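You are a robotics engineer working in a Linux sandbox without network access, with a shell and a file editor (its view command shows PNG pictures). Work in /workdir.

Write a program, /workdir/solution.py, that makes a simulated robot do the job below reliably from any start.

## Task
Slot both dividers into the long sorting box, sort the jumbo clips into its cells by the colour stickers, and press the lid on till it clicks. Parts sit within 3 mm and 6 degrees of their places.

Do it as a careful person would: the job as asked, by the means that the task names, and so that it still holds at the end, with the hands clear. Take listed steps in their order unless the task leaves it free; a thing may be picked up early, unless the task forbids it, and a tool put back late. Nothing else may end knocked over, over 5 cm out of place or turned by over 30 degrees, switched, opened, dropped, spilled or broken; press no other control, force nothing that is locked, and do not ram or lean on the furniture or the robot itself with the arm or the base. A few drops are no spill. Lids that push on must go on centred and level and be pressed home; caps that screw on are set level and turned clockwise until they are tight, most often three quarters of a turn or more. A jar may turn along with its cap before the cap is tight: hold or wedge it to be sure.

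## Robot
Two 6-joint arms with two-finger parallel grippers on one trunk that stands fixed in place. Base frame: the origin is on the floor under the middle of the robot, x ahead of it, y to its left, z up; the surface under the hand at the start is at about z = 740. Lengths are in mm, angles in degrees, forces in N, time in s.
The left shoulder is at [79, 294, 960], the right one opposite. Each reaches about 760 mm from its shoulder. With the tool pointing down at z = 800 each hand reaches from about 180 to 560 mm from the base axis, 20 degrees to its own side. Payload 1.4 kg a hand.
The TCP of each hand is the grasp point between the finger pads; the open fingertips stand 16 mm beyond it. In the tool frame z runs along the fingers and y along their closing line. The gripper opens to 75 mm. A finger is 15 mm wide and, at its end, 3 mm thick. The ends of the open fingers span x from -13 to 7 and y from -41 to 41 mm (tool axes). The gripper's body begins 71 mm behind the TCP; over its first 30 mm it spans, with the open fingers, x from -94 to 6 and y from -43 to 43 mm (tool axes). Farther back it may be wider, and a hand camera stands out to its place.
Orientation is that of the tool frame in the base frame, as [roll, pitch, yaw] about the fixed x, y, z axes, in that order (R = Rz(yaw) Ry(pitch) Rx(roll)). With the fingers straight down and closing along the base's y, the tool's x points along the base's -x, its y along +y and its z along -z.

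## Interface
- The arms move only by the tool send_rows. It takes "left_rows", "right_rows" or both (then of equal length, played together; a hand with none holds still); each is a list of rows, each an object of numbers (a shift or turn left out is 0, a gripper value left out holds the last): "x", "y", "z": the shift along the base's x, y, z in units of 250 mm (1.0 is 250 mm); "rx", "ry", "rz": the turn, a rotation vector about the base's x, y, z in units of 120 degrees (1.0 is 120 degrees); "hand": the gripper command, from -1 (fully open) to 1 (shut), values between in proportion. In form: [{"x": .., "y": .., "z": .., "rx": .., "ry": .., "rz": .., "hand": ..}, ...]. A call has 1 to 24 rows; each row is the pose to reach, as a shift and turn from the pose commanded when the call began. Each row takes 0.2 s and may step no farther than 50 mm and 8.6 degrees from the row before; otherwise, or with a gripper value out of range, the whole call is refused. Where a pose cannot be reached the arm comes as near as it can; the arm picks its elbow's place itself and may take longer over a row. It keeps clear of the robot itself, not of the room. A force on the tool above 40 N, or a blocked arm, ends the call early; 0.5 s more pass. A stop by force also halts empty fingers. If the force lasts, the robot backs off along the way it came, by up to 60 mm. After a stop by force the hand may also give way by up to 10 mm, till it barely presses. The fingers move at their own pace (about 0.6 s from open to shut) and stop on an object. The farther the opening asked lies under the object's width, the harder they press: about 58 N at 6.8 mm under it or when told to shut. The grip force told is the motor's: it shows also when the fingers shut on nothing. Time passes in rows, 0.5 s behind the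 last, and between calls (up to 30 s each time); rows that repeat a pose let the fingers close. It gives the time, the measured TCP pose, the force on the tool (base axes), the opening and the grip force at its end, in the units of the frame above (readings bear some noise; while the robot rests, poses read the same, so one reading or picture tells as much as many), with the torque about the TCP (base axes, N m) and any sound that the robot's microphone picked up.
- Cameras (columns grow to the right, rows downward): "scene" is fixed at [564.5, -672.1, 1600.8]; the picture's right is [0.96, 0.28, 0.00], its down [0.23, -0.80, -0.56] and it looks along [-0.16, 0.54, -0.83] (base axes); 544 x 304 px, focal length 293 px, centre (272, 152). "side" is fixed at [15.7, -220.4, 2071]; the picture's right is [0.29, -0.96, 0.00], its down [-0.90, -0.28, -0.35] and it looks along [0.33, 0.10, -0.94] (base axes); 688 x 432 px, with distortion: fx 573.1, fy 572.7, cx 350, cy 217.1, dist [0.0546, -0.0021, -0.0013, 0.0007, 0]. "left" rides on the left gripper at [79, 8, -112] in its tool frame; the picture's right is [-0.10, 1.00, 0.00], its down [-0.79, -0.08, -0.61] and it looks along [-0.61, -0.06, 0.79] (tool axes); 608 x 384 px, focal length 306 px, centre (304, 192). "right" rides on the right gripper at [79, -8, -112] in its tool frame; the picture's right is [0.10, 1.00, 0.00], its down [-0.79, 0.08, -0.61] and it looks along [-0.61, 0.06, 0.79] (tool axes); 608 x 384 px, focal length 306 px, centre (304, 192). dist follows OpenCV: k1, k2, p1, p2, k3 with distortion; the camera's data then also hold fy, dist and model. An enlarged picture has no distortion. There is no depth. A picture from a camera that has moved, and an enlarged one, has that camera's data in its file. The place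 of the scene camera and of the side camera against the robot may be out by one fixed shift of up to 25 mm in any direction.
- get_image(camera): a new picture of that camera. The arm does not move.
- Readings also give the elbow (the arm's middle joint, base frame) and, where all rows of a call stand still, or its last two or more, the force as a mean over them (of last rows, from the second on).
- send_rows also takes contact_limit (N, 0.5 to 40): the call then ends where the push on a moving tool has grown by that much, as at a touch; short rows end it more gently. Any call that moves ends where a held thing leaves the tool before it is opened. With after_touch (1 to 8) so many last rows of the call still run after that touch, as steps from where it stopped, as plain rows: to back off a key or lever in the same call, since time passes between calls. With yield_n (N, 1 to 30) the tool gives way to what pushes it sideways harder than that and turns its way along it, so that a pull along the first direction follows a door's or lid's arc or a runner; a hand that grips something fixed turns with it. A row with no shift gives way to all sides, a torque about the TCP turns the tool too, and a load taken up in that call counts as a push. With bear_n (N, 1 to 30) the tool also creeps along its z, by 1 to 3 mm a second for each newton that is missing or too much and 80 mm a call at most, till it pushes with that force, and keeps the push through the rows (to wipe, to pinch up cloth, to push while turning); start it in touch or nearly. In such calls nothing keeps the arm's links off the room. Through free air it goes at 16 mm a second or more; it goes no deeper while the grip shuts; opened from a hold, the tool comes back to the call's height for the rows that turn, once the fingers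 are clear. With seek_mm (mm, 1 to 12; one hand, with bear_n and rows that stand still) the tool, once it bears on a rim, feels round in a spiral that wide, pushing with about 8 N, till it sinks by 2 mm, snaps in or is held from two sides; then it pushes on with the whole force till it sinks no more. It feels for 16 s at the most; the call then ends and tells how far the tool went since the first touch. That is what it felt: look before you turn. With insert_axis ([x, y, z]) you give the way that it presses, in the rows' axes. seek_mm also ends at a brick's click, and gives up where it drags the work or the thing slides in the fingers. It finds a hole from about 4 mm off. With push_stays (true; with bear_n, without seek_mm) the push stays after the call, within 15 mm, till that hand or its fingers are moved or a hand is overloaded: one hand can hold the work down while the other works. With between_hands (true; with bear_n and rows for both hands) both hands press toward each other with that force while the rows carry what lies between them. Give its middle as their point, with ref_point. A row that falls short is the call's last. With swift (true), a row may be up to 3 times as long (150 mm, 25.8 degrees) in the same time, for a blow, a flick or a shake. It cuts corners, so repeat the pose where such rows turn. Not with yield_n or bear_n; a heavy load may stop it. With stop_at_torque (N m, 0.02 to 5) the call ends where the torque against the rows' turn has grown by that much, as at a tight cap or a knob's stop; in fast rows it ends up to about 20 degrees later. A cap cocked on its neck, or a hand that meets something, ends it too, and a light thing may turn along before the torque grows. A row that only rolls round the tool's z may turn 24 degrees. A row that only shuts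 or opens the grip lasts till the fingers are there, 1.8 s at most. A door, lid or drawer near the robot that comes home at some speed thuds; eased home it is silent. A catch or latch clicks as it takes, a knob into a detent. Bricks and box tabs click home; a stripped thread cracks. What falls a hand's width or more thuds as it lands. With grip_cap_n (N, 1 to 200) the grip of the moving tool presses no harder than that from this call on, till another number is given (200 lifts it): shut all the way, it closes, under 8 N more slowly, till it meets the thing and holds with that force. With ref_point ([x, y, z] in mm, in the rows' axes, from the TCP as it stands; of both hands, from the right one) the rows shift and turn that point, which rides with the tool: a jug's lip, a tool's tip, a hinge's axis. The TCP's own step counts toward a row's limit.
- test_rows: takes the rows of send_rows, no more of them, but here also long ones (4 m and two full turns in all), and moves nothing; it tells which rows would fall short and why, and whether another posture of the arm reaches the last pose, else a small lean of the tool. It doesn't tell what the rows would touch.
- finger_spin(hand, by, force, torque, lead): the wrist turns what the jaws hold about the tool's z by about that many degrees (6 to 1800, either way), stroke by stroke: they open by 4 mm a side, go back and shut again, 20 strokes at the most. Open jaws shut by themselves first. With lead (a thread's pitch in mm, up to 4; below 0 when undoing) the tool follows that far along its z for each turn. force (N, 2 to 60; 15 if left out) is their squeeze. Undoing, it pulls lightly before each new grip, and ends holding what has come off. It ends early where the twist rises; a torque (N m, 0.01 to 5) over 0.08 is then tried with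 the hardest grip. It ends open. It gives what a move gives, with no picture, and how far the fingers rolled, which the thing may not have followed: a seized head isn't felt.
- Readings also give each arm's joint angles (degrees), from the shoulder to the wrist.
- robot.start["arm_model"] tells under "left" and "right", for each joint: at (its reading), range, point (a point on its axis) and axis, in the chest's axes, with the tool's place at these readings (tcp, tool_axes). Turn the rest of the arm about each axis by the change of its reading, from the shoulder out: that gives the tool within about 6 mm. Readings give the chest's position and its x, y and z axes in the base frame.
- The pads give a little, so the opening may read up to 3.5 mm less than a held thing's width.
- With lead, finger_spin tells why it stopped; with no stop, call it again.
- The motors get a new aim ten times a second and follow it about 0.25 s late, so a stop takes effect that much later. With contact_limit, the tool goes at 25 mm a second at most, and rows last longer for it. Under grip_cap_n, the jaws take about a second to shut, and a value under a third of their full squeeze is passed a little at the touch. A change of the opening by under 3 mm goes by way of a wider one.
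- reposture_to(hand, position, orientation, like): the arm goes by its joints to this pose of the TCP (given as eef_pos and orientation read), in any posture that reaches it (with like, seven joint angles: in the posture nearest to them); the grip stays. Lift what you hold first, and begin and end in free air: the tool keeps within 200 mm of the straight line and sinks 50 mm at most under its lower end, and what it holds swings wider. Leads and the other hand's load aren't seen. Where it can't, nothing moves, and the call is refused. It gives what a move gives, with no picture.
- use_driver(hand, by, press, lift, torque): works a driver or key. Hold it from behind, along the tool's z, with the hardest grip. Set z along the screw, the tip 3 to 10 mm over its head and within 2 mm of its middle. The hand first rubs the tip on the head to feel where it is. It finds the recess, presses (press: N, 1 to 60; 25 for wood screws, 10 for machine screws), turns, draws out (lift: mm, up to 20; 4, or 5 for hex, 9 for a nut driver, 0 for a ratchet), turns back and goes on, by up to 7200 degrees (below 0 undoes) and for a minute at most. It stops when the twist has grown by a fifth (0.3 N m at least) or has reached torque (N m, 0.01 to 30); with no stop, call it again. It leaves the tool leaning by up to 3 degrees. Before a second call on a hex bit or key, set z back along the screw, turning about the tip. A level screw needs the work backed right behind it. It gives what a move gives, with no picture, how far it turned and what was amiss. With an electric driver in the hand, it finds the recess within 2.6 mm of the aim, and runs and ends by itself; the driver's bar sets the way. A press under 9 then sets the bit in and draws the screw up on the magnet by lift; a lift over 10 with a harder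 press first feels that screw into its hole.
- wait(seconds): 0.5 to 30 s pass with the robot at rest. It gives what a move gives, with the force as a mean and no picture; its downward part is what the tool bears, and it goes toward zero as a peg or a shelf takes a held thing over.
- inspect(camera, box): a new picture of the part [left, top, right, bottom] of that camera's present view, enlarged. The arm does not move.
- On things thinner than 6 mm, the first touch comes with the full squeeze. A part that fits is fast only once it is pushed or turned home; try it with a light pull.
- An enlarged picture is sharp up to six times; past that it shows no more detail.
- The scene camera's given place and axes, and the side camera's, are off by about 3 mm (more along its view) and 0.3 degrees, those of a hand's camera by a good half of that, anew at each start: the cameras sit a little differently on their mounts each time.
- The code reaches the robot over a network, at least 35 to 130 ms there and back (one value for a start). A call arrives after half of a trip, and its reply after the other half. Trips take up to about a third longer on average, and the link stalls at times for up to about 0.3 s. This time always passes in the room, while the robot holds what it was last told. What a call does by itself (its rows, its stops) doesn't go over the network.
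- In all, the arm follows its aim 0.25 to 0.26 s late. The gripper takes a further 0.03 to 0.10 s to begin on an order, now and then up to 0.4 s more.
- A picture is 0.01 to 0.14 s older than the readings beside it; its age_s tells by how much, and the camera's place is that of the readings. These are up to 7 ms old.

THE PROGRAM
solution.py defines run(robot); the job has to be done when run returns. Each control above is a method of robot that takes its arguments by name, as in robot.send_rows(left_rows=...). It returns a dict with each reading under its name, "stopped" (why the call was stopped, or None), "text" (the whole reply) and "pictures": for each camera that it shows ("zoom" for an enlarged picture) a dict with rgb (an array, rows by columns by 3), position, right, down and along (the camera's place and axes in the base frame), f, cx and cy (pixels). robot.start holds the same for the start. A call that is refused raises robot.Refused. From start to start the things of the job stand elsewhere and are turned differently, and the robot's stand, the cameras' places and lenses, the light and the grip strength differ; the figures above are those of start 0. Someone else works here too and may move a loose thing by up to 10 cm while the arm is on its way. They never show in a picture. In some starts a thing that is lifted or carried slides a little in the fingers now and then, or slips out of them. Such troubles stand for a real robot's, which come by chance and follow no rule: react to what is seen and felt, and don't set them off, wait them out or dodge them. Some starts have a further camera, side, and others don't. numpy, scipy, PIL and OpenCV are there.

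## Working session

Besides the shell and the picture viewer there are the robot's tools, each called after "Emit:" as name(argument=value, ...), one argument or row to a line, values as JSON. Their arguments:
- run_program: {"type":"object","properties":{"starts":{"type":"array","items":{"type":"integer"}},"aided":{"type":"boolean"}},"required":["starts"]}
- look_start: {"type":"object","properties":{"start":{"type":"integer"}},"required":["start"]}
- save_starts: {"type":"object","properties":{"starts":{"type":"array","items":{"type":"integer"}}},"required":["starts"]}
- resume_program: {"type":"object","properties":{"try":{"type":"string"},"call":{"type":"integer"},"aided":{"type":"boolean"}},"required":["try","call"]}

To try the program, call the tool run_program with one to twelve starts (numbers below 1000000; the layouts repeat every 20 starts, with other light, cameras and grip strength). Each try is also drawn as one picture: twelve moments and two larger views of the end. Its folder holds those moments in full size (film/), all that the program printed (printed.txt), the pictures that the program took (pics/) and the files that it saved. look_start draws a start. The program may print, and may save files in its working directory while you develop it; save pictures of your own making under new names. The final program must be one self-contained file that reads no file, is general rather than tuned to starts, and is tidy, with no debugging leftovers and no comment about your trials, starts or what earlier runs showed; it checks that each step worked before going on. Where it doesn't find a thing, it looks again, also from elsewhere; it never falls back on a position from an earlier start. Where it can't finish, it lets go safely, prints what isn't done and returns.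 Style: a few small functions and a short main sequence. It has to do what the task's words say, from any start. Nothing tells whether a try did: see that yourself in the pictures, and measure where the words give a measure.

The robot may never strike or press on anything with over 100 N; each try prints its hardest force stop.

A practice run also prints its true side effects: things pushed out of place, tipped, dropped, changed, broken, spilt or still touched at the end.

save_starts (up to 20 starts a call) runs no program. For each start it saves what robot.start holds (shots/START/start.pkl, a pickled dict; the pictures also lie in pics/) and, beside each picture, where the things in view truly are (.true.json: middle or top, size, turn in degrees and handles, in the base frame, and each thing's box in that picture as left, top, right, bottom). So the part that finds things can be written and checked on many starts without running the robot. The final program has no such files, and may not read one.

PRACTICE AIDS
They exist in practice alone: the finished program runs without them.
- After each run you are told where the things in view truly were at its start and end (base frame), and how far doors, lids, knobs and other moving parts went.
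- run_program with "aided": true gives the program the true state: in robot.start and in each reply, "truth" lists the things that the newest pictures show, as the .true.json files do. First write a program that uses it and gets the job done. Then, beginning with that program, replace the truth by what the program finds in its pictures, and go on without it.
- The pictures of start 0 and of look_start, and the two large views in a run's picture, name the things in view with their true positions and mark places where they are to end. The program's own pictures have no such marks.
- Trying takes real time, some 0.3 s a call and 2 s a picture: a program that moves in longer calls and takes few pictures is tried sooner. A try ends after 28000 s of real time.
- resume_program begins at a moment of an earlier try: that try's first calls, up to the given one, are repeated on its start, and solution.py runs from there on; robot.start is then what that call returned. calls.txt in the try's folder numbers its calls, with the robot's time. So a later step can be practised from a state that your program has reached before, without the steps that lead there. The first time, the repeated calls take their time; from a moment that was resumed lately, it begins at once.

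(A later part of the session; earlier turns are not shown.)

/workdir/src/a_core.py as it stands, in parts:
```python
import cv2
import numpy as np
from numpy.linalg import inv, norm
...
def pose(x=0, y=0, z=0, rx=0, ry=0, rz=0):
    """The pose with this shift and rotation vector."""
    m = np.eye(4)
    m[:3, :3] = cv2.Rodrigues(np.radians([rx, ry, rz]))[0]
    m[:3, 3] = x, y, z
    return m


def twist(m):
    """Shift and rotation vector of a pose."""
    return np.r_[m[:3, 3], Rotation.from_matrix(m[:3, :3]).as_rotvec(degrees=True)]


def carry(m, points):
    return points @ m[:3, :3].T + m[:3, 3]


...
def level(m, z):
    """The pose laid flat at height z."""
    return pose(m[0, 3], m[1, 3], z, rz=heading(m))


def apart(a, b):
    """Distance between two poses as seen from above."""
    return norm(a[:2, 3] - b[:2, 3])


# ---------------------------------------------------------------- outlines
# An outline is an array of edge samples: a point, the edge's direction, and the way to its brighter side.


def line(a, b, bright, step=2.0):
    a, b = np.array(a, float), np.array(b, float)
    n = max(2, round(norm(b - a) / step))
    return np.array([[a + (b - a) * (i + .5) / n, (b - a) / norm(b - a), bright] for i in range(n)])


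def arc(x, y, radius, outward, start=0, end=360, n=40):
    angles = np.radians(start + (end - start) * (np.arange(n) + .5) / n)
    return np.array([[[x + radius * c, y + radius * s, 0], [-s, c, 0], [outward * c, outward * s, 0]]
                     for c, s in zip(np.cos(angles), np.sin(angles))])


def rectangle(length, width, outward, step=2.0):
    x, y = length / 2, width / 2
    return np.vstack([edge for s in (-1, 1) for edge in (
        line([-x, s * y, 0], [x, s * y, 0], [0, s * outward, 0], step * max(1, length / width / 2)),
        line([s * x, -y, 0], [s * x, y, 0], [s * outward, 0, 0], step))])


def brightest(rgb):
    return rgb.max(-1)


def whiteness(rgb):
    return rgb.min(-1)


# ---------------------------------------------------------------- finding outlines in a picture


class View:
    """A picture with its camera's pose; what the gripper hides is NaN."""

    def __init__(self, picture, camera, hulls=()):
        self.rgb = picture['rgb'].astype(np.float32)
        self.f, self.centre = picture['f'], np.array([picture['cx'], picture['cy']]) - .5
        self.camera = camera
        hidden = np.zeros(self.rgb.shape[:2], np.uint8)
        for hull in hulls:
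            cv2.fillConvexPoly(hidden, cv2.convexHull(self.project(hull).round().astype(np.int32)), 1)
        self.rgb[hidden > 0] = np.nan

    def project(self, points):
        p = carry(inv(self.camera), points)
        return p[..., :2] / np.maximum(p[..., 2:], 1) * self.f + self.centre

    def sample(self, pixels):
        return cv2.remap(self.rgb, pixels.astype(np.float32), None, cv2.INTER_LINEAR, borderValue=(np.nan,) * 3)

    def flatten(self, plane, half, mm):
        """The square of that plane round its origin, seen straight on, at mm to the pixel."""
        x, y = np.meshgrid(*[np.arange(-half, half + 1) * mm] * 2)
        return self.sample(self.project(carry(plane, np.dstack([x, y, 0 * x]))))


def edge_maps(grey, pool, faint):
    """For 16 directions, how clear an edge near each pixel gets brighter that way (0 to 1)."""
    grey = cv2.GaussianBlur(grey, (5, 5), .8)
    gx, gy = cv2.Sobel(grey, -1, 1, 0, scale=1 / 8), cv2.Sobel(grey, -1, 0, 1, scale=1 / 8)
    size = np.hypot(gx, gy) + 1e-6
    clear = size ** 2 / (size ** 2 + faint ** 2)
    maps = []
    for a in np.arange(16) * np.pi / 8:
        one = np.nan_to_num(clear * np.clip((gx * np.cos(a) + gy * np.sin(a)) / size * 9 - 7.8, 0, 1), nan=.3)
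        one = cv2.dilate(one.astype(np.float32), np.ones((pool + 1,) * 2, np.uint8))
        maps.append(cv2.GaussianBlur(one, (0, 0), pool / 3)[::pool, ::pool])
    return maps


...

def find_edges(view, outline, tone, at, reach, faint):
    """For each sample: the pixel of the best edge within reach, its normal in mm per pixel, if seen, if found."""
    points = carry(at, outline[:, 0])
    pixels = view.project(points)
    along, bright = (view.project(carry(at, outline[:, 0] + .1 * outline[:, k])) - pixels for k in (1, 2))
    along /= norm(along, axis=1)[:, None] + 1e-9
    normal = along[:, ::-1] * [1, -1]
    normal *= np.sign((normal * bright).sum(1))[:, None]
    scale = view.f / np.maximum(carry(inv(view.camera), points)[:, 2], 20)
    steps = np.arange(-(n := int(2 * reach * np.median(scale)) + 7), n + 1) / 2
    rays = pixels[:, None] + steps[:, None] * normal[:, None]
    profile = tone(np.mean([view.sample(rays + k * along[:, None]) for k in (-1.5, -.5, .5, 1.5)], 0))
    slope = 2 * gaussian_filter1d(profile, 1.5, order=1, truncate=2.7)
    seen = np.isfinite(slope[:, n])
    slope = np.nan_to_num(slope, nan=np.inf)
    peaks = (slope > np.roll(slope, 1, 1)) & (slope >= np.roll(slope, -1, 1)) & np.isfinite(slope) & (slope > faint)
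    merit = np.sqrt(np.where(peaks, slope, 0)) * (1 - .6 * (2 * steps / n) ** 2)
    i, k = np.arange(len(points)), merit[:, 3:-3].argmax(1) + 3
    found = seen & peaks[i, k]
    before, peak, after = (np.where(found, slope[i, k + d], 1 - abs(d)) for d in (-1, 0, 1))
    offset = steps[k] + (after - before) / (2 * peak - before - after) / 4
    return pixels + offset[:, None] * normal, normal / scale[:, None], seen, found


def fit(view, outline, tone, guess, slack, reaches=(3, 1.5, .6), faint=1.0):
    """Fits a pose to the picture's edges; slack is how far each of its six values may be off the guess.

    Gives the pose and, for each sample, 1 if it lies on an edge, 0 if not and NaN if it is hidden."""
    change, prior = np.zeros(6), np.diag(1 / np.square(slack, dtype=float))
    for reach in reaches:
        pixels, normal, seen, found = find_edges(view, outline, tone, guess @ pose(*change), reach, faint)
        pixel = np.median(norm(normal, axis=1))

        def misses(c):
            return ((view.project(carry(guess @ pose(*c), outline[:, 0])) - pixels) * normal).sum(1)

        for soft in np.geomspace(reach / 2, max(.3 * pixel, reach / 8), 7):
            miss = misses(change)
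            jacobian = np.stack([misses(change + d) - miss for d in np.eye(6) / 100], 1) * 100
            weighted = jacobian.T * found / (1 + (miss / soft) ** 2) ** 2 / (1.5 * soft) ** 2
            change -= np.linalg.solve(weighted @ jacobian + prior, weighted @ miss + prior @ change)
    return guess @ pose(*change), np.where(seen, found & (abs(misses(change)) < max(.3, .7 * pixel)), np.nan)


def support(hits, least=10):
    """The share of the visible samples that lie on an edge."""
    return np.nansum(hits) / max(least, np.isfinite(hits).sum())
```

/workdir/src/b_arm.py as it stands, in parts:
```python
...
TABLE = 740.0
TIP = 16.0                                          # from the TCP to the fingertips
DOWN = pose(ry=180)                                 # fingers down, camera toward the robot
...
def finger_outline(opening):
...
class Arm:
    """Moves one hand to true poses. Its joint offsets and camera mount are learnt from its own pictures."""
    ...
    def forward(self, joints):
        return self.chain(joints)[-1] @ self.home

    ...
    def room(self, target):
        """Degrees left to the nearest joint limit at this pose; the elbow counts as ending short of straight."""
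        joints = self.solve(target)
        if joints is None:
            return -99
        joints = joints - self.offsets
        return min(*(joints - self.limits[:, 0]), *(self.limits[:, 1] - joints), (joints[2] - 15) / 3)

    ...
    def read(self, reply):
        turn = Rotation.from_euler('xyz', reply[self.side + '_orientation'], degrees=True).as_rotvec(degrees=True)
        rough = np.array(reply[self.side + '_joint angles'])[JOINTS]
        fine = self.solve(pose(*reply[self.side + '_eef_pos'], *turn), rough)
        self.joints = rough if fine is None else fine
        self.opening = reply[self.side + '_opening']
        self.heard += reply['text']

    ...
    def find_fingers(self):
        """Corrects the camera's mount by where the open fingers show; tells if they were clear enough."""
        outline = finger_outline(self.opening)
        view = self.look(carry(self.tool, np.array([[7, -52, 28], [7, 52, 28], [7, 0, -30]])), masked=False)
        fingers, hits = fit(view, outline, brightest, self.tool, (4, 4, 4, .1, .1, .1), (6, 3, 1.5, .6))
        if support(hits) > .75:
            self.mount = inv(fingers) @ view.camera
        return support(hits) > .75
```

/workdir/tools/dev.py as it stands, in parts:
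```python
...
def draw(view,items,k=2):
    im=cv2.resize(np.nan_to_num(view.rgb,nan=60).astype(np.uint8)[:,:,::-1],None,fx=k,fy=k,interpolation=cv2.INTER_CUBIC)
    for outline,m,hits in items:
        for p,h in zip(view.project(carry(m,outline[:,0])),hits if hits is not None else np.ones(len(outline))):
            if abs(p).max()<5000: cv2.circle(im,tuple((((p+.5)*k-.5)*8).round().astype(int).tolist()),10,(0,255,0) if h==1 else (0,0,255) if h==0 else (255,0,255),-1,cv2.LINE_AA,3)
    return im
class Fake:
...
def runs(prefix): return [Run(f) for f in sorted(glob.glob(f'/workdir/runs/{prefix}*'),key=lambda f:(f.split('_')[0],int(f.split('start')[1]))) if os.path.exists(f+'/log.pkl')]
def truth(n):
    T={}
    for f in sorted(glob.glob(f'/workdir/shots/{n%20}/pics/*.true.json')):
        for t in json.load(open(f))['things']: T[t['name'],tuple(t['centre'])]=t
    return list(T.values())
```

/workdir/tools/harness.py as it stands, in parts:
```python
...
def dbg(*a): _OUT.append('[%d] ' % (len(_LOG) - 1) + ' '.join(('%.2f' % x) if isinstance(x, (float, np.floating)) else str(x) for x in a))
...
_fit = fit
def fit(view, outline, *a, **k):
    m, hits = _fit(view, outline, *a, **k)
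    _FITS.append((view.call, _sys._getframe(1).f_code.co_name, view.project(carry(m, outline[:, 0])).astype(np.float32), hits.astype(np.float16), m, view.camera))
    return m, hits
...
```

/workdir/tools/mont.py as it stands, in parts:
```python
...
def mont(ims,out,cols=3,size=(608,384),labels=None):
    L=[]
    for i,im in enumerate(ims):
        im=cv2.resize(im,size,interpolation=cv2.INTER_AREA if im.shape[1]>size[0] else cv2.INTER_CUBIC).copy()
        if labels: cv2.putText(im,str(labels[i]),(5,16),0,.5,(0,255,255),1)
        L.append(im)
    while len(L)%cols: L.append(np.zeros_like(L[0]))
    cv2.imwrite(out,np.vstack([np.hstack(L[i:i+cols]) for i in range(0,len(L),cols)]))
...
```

View /workdir/tmp/a.png

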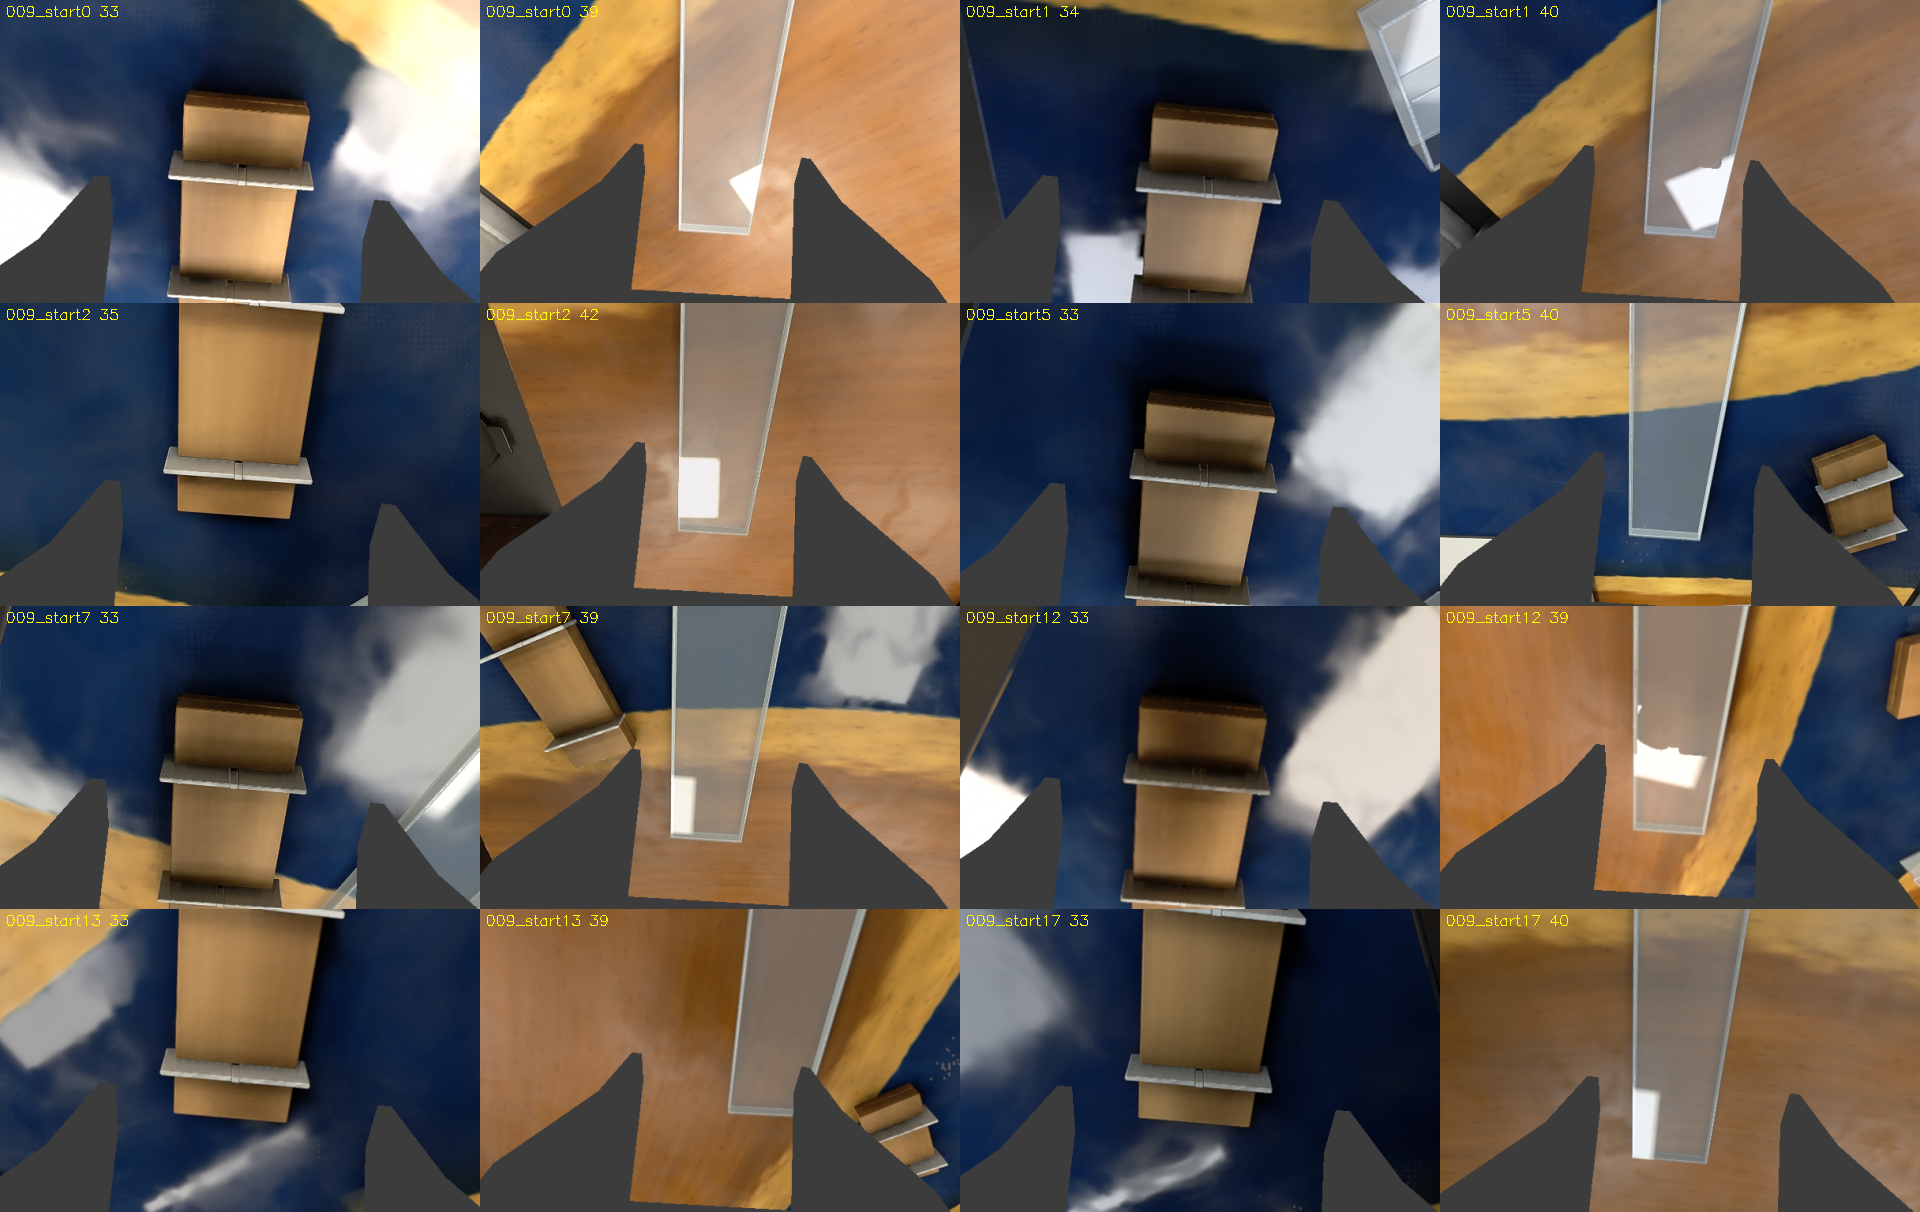

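```bash
cd /workdir && python - <<'E'
s=open('src/a_core.py').read()
head=s[:s.index("# ---------------------------------------------------------------- outlines")]
head=head.replace("import cv2\n","from collections import namedtuple\nfrom itertools import product\n\nimport cv2\n")
body='''# ---------------------------------------------------------------- outlines
# An outline is an array of edge samples: a point, the edge's direction, and the way to its brighter side.


def line(a, b, bright, step=2.0):
    a, b = np.array(a, float), np.array(b, float)
    n = max(2, round(norm(b - a) / step))
    return np.stack(np.broadcast_arrays(a + np.outer(np.arange(n) + .5, b - a) / n, (b - a) / norm(b - a), bright), 1)


def arc(x, y, radius, start=0, end=360, n=40):
    angles = np.radians(start + (end - start) * (np.arange(n) + .5) / n)
    outward = np.c_[np.cos(angles), np.sin(angles), np.zeros(n)]
    return np.stack([[x, y, 0] + radius * outward, np.cross([0, 0, 1], outward), outward], 1)


def cuboid(size, eye):
    """The silhouette of a cuboid whose origin is the middle of its top."""
    half, axes, middle = np.array(size) / 2, np.eye(3), np.array([0, 0, -size[2] / 2])
    edges = []
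    for (i, j, k), a, b in product([(0, 1, 2), (1, 2, 0), (2, 0, 1)], (-1, 1), (-1, 1)):
        if (a * (eye - middle)[i] > half[i]) != (b * (eye - middle)[j] > half[j]):
            outward = a * axes[i] + b * axes[j]
            ends = middle + half * [outward - axes[k], outward + axes[k]]
            edges.append(line(*ends, -outward, size[k] ** .5 / 4))
    return np.vstack(edges)


def wire(path, radius, eye):
    """Both edges of a round wire along this path."""
    side = np.cross(path[:, 1], eye - path[:, 0])
    side /= norm(side, axis=1)[:, None]
    return np.vstack([np.stack([path[:, 0] + s * radius * side, path[:, 1], -s * side], 1) for s in (-1, 1)])


# A tone turns colours into one or more kinds of brightness; an edge may show in any of them.


def brightest(rgb):
    return [rgb.max(-1)]


def whiteness(rgb):
    return [rgb.min(-1)]


def woodiness(rgb):
    return [rgb[..., 0] - rgb[..., 2], rgb[..., 2]]


def contrast(rgb):
    return [sign * rgb[..., channel] for sign in (-1, 1) for channel in (0, 2)]


# outline(eye) is what shows from that place; faint is the least slope of an edge, and mm the grain of a search.
Shape = namedtuple('Shape', 'name outline tone faint mm')

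# ---------------------------------------------------------------- finding shapes in a picture


'''
view=s[s.index("class View"):s.index("def edge_maps")]
rest='''def edge_maps(grey, faint):
    """For 16 directions, how clear an edge near every second pixel gets brighter that way (0 to 1)."""
    grey = cv2.GaussianBlur(grey, (5, 5), .8)
    gx, gy = cv2.Sobel(grey, -1, 1, 0, scale=1 / 8), cv2.Sobel(grey, -1, 0, 1, scale=1 / 8)
    size = np.hypot(gx, gy) + 1e-6
    clear = size ** 2 / (size ** 2 + faint ** 2)
    maps = []
    for a in np.arange(16, dtype=np.float32) * np.pi / 8:
        one = np.nan_to_num(clear * np.clip((gx * np.cos(a) + gy * np.sin(a)) / size * 9 - 7.8, 0, 1), nan=.3)
        maps.append(cv2.GaussianBlur(cv2.dilate(one, np.ones((3, 3), np.uint8)), (0, 0), .67)[::2, ::2])
    return maps


def search(view, shape, plane, radius, turns, count=1):
    """The best matches (score, pose) of a shape that lies within radius of the plane's origin."""
    eye, mm = (inv(plane) @ view.camera)[:3, 3], shape.mm
    outlines = [carry(pose(rz=turn), shape.outline(carry(pose(rz=-turn), eye))[::2]) for turn in turns]
    places = [np.round((o[:, 0, :2] - o[:, 0, 2:] * eye[:2] / eye[2]) / mm).astype(int) for o in outlines]
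    span, rim = int(radius / mm), max(abs(p).max() for p in places) + 1
    flat = view.flatten(plane, 2 * (span + rim), mm / 2)
    maps = np.max([edge_maps(grey, shape.faint * 2) for grey in shape.tone(flat)], 0)
    n = 2 * span + 1
    best, turned = np.zeros((n, n), np.float32), np.zeros((n, n))
    for turn, outline, place in zip(turns, outlines, places):
        ways = np.round(np.arctan2(outline[:, 2, 1], outline[:, 2, 0]) * 8 / np.pi).astype(int) % 16
        score = sum(maps[way, y:y + n, x:x + n] for way, (x, y) in zip(ways, place + rim)) / len(outline)
        turned[score > best] = turn
        best = np.maximum(best, score)
    found = []
    for _ in range(count):
        y, x = np.unravel_index(best.argmax(), best.shape)
        found.append((float(best[y, x]), plane @ pose((x - span) * mm, (y - span) * mm, rz=turned[y, x])))
        cv2.circle(best, (int(x), int(y)), int(12 / mm), 0, -1)
    return found


'''+s[s.index("def find_edges"):]
rest=rest.replace("def find_edges(view, outline, tone, at, reach, faint):","def find_edges(view, shape, outline, at, reach):")
rest=rest.replace("profile = tone(np.mean","profiles = shape.tone(np.mean").replace("2 * gaussian_filter1d(profile, 1.5, order=1, truncate=2.7)","2 * gaussian_filter1d(profiles, 1.5, order=1, truncate=2.7).max(0)")
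rest=rest.replace("""    peaks = (slope > np.roll(slope, 1, 1)) & (slope >= np.roll(slope, -1, 1)) & np.isfinite(slope) & (slope > faint)
""","""    peaks = (slope > np.roll(slope, 1, 1).clip(shape.faint)) & (slope >= np.roll(slope, -1, 1)) & np.isfinite(slope)
""")
rest=rest.replace("def fit(view, outline, tone, guess, slack, reaches=(3, 1.5, .6), faint=1.0):","def fit(view, shape, guess, slack, reaches=(3, 1.5, .6)):")
rest=rest.replace("    for reach in reaches:\n        pixels, normal, seen, found = find_edges(view, outline, tone, guess @ pose(*change), reach, faint)","    for reach in reaches:\n        outline = shape.outline((inv(guess @ pose(*change)) @ view.camera)[:3, 3])\n        pixels, normal, seen, found = find_edges(view, shape, outline, guess @ pose(*change), reach)")
rest=rest[:rest.index("def support")]+'''def support(hits, least=.4):
    """The share of the visible samples that lie on an edge; at least this share counts as visible."""
    return np.nansum(hits) / max(least * len(hits), np.isfinite(hits).sum())


'''
open('src/a_core.py','w').write(head+body+view+rest)
s=open('src/b_arm.py').read()
s=s.replace("        outline = finger_outline(self.opening)\n","        shape = Shape('fingers', lambda eye: finger_outline(self.opening), brightest, 1, 1)\n").replace("fit(view, outline, brightest, self.tool","fit(view, shape, self.tool")
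open('src/b_arm.py','w').write(s.lstrip('\n'))
E
cat > src/c_things.py <<'E'


# ---------------------------------------------------------------- the things of the job

FLOOR, RIM = TABLE + 1.3, 19.7                      # the box's frame lies on its floor; its rim is this far above
CELLS = [(x * 59.85, y * 12.45) for x, y in [(-1, -1), (0, -1), (0, 1), (1, -1), (1, 1)]]
RINGS = np.vstack([arc(x, y, 10.5) for x, y in CELLS])
CLIP_PATH = np.vstack([line((-11.3, 4.75, 0), (19.5, 4.75, 0), 0), arc(19.5, 0, 4.75, -90, 90, 14),
                       line((19.5, -4.75, 0), (-20.3, -4.75, 0), 0), arc(-20.3, -.83, 3.92, 90, 270, 14),
                       line((-20.3, 3.1, 0), (8.3, 3.1, 0), 0), arc(8.3, 0, 3.1, -90, 90, 10),
                       line((8.3, -3.1, 0), (-9, -3.1, 0), 0)])

BOX = Shape('box', lambda eye: RINGS, brightest, 1, 2)
BLOCK = Shape('block', lambda eye: cuboid((90, 40, .01), np.array([0, 0, 1])), woodiness, 1, 2)
DIVIDER = Shape('divider', lambda eye: cuboid((1.8, 47, 18), eye), contrast, 1, 1)
CLIP = Shape('clip', lambda eye: wire(CLIP_PATH, .75, eye), brightest, 2, 1)
LID = Shape('lid', lambda eye: cuboid((184, 55, 9), eye), whiteness, 1, 2)
E
python - <<'E'
s=open('/workdir/tools/harness.py').read()
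s=s.replace("def fit(view, outline, *a, **k):\n    m, hits = _fit(view, outline, *a, **k)","_fe = find_edges\n_LAST = [0]\ndef find_edges(v, s, o, *a): _LAST[0] = o; return _fe(v, s, o, *a)\ndef fit(view, shape, *a, **k):\n    m, hits = _fit(view, shape, *a, **k); outline = _LAST[0]").replace("_sys._getframe(1).f_code.co_name","shape.name")
open('/workdir/tools/harness.py','w').write(s)
s=open('/workdir/tools/dev.py').read()
s=s.replace("    for outline,m,hits in items:\n","    for sh,m,hits in items:\n        outline=sh.outline((inv(m)@view.camera)[:3,3])\n")
open('/workdir/tools/dev.py','w').write(s)
E
cat > tmp/t.py <<'E'
exec(open('tools/dev.py').read())
import time
for sh,name,z,turns in [(BOX,'long sorting box',FLOOR,range(0,360,3)),(BLOCK,'slotted block',754,range(0,180,4)),(LID,'long box lid',749,range(0,180,2))]:
  print(name); t=time.time()
  for r in runs('009'):
    c=np.array([t['centre'] for t in truth(int(r.name.split('start')[1])) if t['name']==name][0][:2]); good=[];bad=[]
    for n in r.notes:
        if n[1]!='survey': continue
        v=r.view(n[0]); sc,g=search(v,sh,pose(*n[2],z),130,turns)[0]
        m,h=fit(v,sh,g,(10,10,15,3,3,5),(6,3,1.5,.8))
        (good if norm(m[:2,3]-c)<25 else bad).append((round(float(support(h,.7)),2),round(sc,2)))
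    print(r.name,sorted(good)[::-1][:3],'| bad',sorted(bad)[::-1][:2])
  print((time.time()-t)/80)
E
python tmp/t.py
```

```text
long sorting box
009_start0 [(0.94, 0.67), (0.71, 0.49)] | bad [(0.39, 0.39), (0.33, 0.47)]
009_start1 [(0.81, 0.75)] | bad [(0.73, 0.68), (0.28, 0.39)]
009_start2 [(0.96, 0.68)] | bad [(0.65, 0.52), (0.29, 0.46)]
009_start5 [(1.0, 0.69), (0.95, 0.65)] | bad [(0.45, 0.55), (0.32, 0.4)]
009_start7 [(0.87, 0.79), (0.56, 0.53)] | bad [(0.75, 0.58), (0.27, 0.36)]
009_start12 [(0.84, 0.66)] | bad [(0.71, 0.54), (0.41, 0.4)]
009_start13 [(0.83, 0.54), (0.79, 0.53), (0.59, 0.54)] | bad [(0.6, 0.45), (0.25, 0.35)]
009_start17 [(0.92, 0.67)] | bad [(0.89, 0.52), (0.31, 0.42)]
0.13540236949920653
slotted block
009_start0 [(0.98, 0.94)] | bad [(0.71, 0.81), (0.69, 0.61)]
009_start1 [(0.99, 0.87), (0.97, 0.85)] | bad [(0.79, 0.83), (0.72, 0.84)]
009_start2 [(0.98, 0.95)] | bad [(0.88, 0.74), (0.78, 0.7)]
009_start5 [] | bad [(0.96, 0.85), (0.76, 0.8)]
009_start7 [(0.88, 0.81), (0.87, 0.86)] | bad [(0.75, 0.7), (0.7, 0.76)]
009_start12 [(0.95, 0.92)] | bad [(0.86, 0.79), (0.79, 0.83)]
009_start13 [(0.89, 0.88), (0.87, 0.84)] | bad [(0.81, 0.75), (0.78, 0.76)]
009_start17 [(0.88, 0.71)] | bad [(0.82, 0.79), (0.71, 0.77)]
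0.08020935356616973
long box lid
009_start0 [(0.8, 0.87)] | bad [(0.88, 0.75), (0.88, 0.66)]
009_start1 [(0.88, 0.88)] | bad [(0.86, 0.84), (0.59, 0.69)]
009_start2 [(0.85, 0.81)] | bad [(0.9, 0.77), (0.66, 0.56)]
009_start5 [] | bad [(0.88, 0.76), (0.77, 0.64)]
009_start7 [(0.74, 0.9), (0.49, 0.53)] | bad [(0.89, 0.69), (0.86, 0.67)]
009_start12 [(0.79, 0.73), (0.77, 0.69), (0.6, 0.59)] | bad [(0.8, 0.75), (0.77, 0.69)]
009_start13 [(0.84, 0.7), (0.38, 0.63)] | bad [(0.82, 0.69), (0.7, 0.67)]
009_start17 [(0.92, 0.84)] | bad [(0.81, 0.75), (0.68, 0.59)]
0.1507753849029541
```

```bash
cd /workdir && cat > tmp/sv.py <<'E'
exec(open('tools/dev.py').read())
import time
def surveys():
  for r in runs('009'):
    n0=int(r.name.split('start')[1]); A=Arm(Fake(n0),'right')
    l=open(f'runs/{r.name}/dbg.txt').read().split('\n')[17]; off=np.array(l.split('[')[2].split(']')[0].split(),float)
    W=[n[2] for n in r.notes if n[1]=='W'][0]; V=[]
    for n in r.notes:
        if n[1]!='survey': continue
        v=r.view(n[0]); A.read(r.log[n[0]-1][2]); v.camera=A.forward(A.joints+off)@inv(A.tool)@v.camera; V.append((n[2],v))
    yield r,V,lambda name:[W@pose(*t['centre'],rz=t['yaw']) for t in truth(n0) if t['name']==name]
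E
cat > tmp/t.py <<'E'
exec(open('tmp/sv.py').read())
ims=[];L=[]
for sh,name,z,turns in [(BLOCK,'slotted block',754,range(0,180,4)),(LID,'long box lid',749,range(0,180,2))]:
  print(name); B=[]
  for r,V,T in surveys():
    c=T(name)[0]; good=[];bad=[]
    for spot,v in V:
      for sc,g in search(v,sh,pose(*spot,z),130,turns,2):
        m,h=fit(v,sh,g,(10,10,2,.4,.4,5),(5,2,.8))
        if apart(m,T('long sorting box')[0])<50: continue
        (good if apart(m,c)<8 else bad).append((round(float(support(h,.85)),2),round(sc,2)))
        if apart(m,c)<8 and support(h,.85)>.7: e=twist(inv(c)@m)
        if apart(m,c)>8: B.append((support(h,.85),r.name,draw(v,[(sh,m,h)],1)))
    print(r.name,sorted(good)[::-1][:3],'| bad',sorted(bad)[::-1][:2],e[:3])
  for b in sorted(B,key=lambda b:-b[0])[:6]: ims.append(b[2]); L.append('%.2f %s'%b[:2])
mont(ims,'tmp/a.png',4,size=(480,303),labels=L)
E
python tmp/t.py
```

```text
slotted block
009_start0 [(0.98, 0.95)] | bad [(0.71, 0.79), (0.62, 0.62)] [3.4  0.16 3.63]
009_start1 [] | bad [(0.99, 0.88), (0.98, 0.84)] [3.4  0.16 3.63]
009_start2 [(0.98, 0.96)] | bad [(0.77, 0.86), (0.73, 0.67)] [3.46 1.35 5.01]
009_start5 [(0.95, 0.84), (0.72, 0.69)] | bad [(0.77, 0.71), (0.6, 0.74)] [ 3.46 -0.71  4.15]
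009_start7 [(0.87, 0.82)] | bad [(0.71, 0.82), (0.66, 0.71)] [ 0.95 -1.87  3.73]
009_start12 [(0.9, 0.93)] | bad [(0.54, 0.64), (0.49, 0.74)] [-1.43 -3.76  5.84]
009_start13 [(0.89, 0.9), (0.87, 0.9)] | bad [(0.7, 0.82), (0.68, 0.73)] [5.27 2.43 4.45]
009_start17 [(0.73, 0.71)] | bad [(0.64, 0.71), (0.52, 0.82)] [1.94 0.79 5.4 ]
long box lid
009_start0 [(0.92, 0.84)] | bad [(0.6, 0.63), (0.52, 0.58)] [3.52 2.56 2.41]
009_start1 [] | bad [(0.88, 0.86), (0.55, 0.65)] [3.52 2.56 2.41]
009_start2 [(0.95, 0.87)] | bad [(0.7, 0.68), (0.62, 0.54)] [-4.9  -2.64  4.25]
009_start5 [(0.72, 0.76)] | bad [(0.7, 0.62), (0.67, 0.73)] [3.49 3.73 3.3 ]
009_start7 [(0.79, 0.88), (0.4, 0.53)] | bad [(0.77, 0.71), (0.57, 0.66)] [-2.12  2.06  3.12]
009_start12 [(0.81, 0.84), (0.68, 0.69), (0.5, 0.6)] | bad [(0.74, 0.64), (0.69, 0.72)] [ 1.27 -0.32  0.05]
009_start13 [(0.69, 0.71)] | bad [(0.76, 0.64), (0.5, 0.7)] [ 1.27 -0.32  0.05]
009_start17 [(0.92, 0.91), (0.67, 0.64), (0.12, 0.37)] | bad [(0.79, 0.66), (0.67, 0.68)] [ 1.96 -1.41  1.49]
```

View /workdir/tmp/a.png

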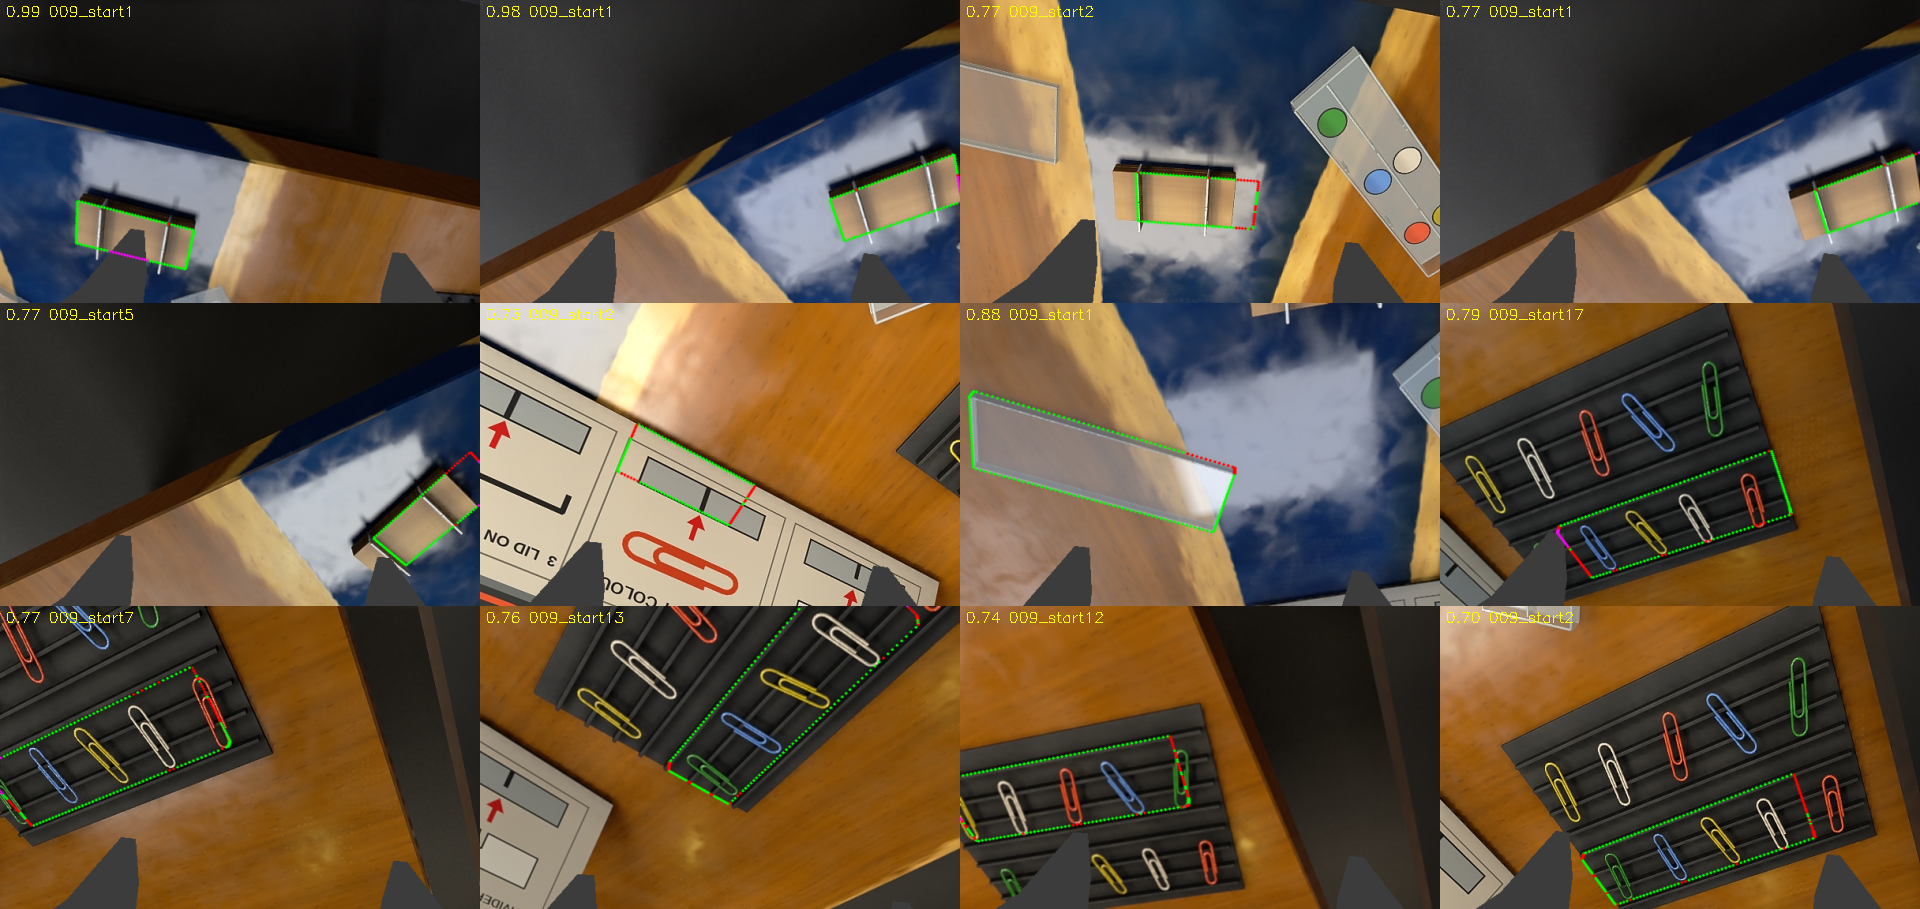

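```bash
cd /workdir && cat > tmp/t.py <<'E'
exec(open('tools/dev.py').read())
import time
A=[Arm(Fake(),s) for s in('right','left')]
def hold(lean,side): return pose(rx=side)@pose(ry=-lean)@DOWN@pose(z=-TIP)
def ok(a,m,h,up=35):
    return max(min(a.room(pose(z=z)@m@pose(rz=f)@h) for z in (0,up)) for f in (0,180))>3
def plan(ms,leans,sides,arms=A):
    for lean,side in sorted(product(leans,sides),key=lambda p:abs(p[0])+3*abs(p[1])):
        for a in arms:
            if all(ok(a,m,hold(lean,side)) for m in ms): return f'{a.side[0]}{lean}'+(f'/{side}' if side else '')
LE=(0,10,-10,20,-20,30,-28)
for n in range(20):
    T=truth(n); g=lambda name:[pose(*t['centre'],rz=t['yaw']) for t in T if t['name']==name]
    B=level(g('long sorting box')[0],757); out=[]
    for c in g('jumbo clip'):
        p=plan([c]+[B@pose(x) for x in (-60,60)],LE,(0,8,-8))
        out.append(p or '(%s)'%plan([c],LE,(0,8,-8,16,-16)))
    print(n,'div',[plan([level(d,757),B@pose(30),B@pose(-30)],LE,(0,)) for d in g('box divider')],'lid',plan([g('long box lid')[0],B],LE,(0,)),plan([g('long box lid')[0],B],(12,20,30),(0,)),'press',[plan([B@pose(x)],LE,(0,8,-8)) for x in(-80,80)],*out)
E
python tmp/t.py | tr -d "'"
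```

```text
0 div [r0, r0] lid r0 r12 press [r0, r0] r30 r10 l30 r20 l30 r20 l30 r30 l30/-8 r30/-8
1 div [r0, r0] lid r0 r12 press [r0, r10] r10 r10 r10 r10 r30 r10 r30/-8 r20 (l-20) r30/-8
2 div [r0, r0] lid r0 r12 press [r0, r0] r0 r0 r0 r0 r0 r0 r10 r0 r10 r0
3 div [r0, r0] lid r0 r12 press [r0, r0] r0 l0 r0 l0 r0 l0 l0 l0 l0
4 div [r0, r0] lid r20 r20 press [r0, r0] r20 r10 r30 r0 l30/-8 r20 l30/-8 r30/-8 l30/-8 (l0)
5 div [r0, r0] lid r0 r12 press [r0, r0] r0 r0 r10 r0 r0 r10 r20/-8 r20 (l0) r20/-8
6 div [r10, r10] lid r0 r12 press [r20, r0] r20 r10 r30 r10 r30/-8 r20 (l0) r30 (l0/16) r30/-8
7 div [r0, r0] lid r0 r12 press [r0, r0] r0 r0 r0 r0 r0 r0 r0 r0 r20 r0
8 div [r0, r0] lid r0 r12 press [r0, r0] r0 r0 r0 r0 r0 r0 r0 r0 r10 r0
9 div [r0, r0] lid r0 r12 press [r0, r0] l20 r10 l20 r10 l20 r20 l20 r20 l20 l20
10 div [r0, r0] lid r20 r20 press [r0, r0] r10 r0 r20 r0 l20 r10 l20 r20 l20 l20
11 div [r0, r0] lid r0 r12 press [r0, r0] r20 r0 r30 r0 r30/-8 r20 (l0) r30 (l0) r30/-8
12 div [r0, r0] lid r0 r12 press [r0, r0] r20 r0 r20 r0 r30 r10 r30 r20 l30 r20
13 div [r0, r0] lid r0 r12 press [r0, r0] r0 r0 r0 r0 r0 r0 r20 r0 r30 r20
14 div [r0, r0] lid r0 r12 press [r0, r0] r0 r0 r-10 r0 r0/8 r10 r-20/8 r-10 (l0) r-20/8
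15 div [r10, r10] lid r10 r12 press [r0, r20] r20 r20 r20 r20 r20/-8 r20 (l-10) r30 (l0/-8) (l-10/-16)
16 div [r0, r0] lid r0 r12 press [r0, r0] r10 r0 r30 r0 r30/-8 r20 (l0) r30/-8 (l0) (l-10)
17 div [r0, r0] lid r0 r12 press [r0, r0] r0 r0 r10 r0 r10 r0 r20 r0 r20 r10
18 div [r0, r0] lid r0 r12 press [r0, r0] r10 r0 r20 r0 r30 r10 r30/-8 r20 (l0) r30
19 div [r0, r0] lid r0 r12 press [r0, r0] r10 r0 r20 r0 r20 r10 l20 r10 l20 r20
```

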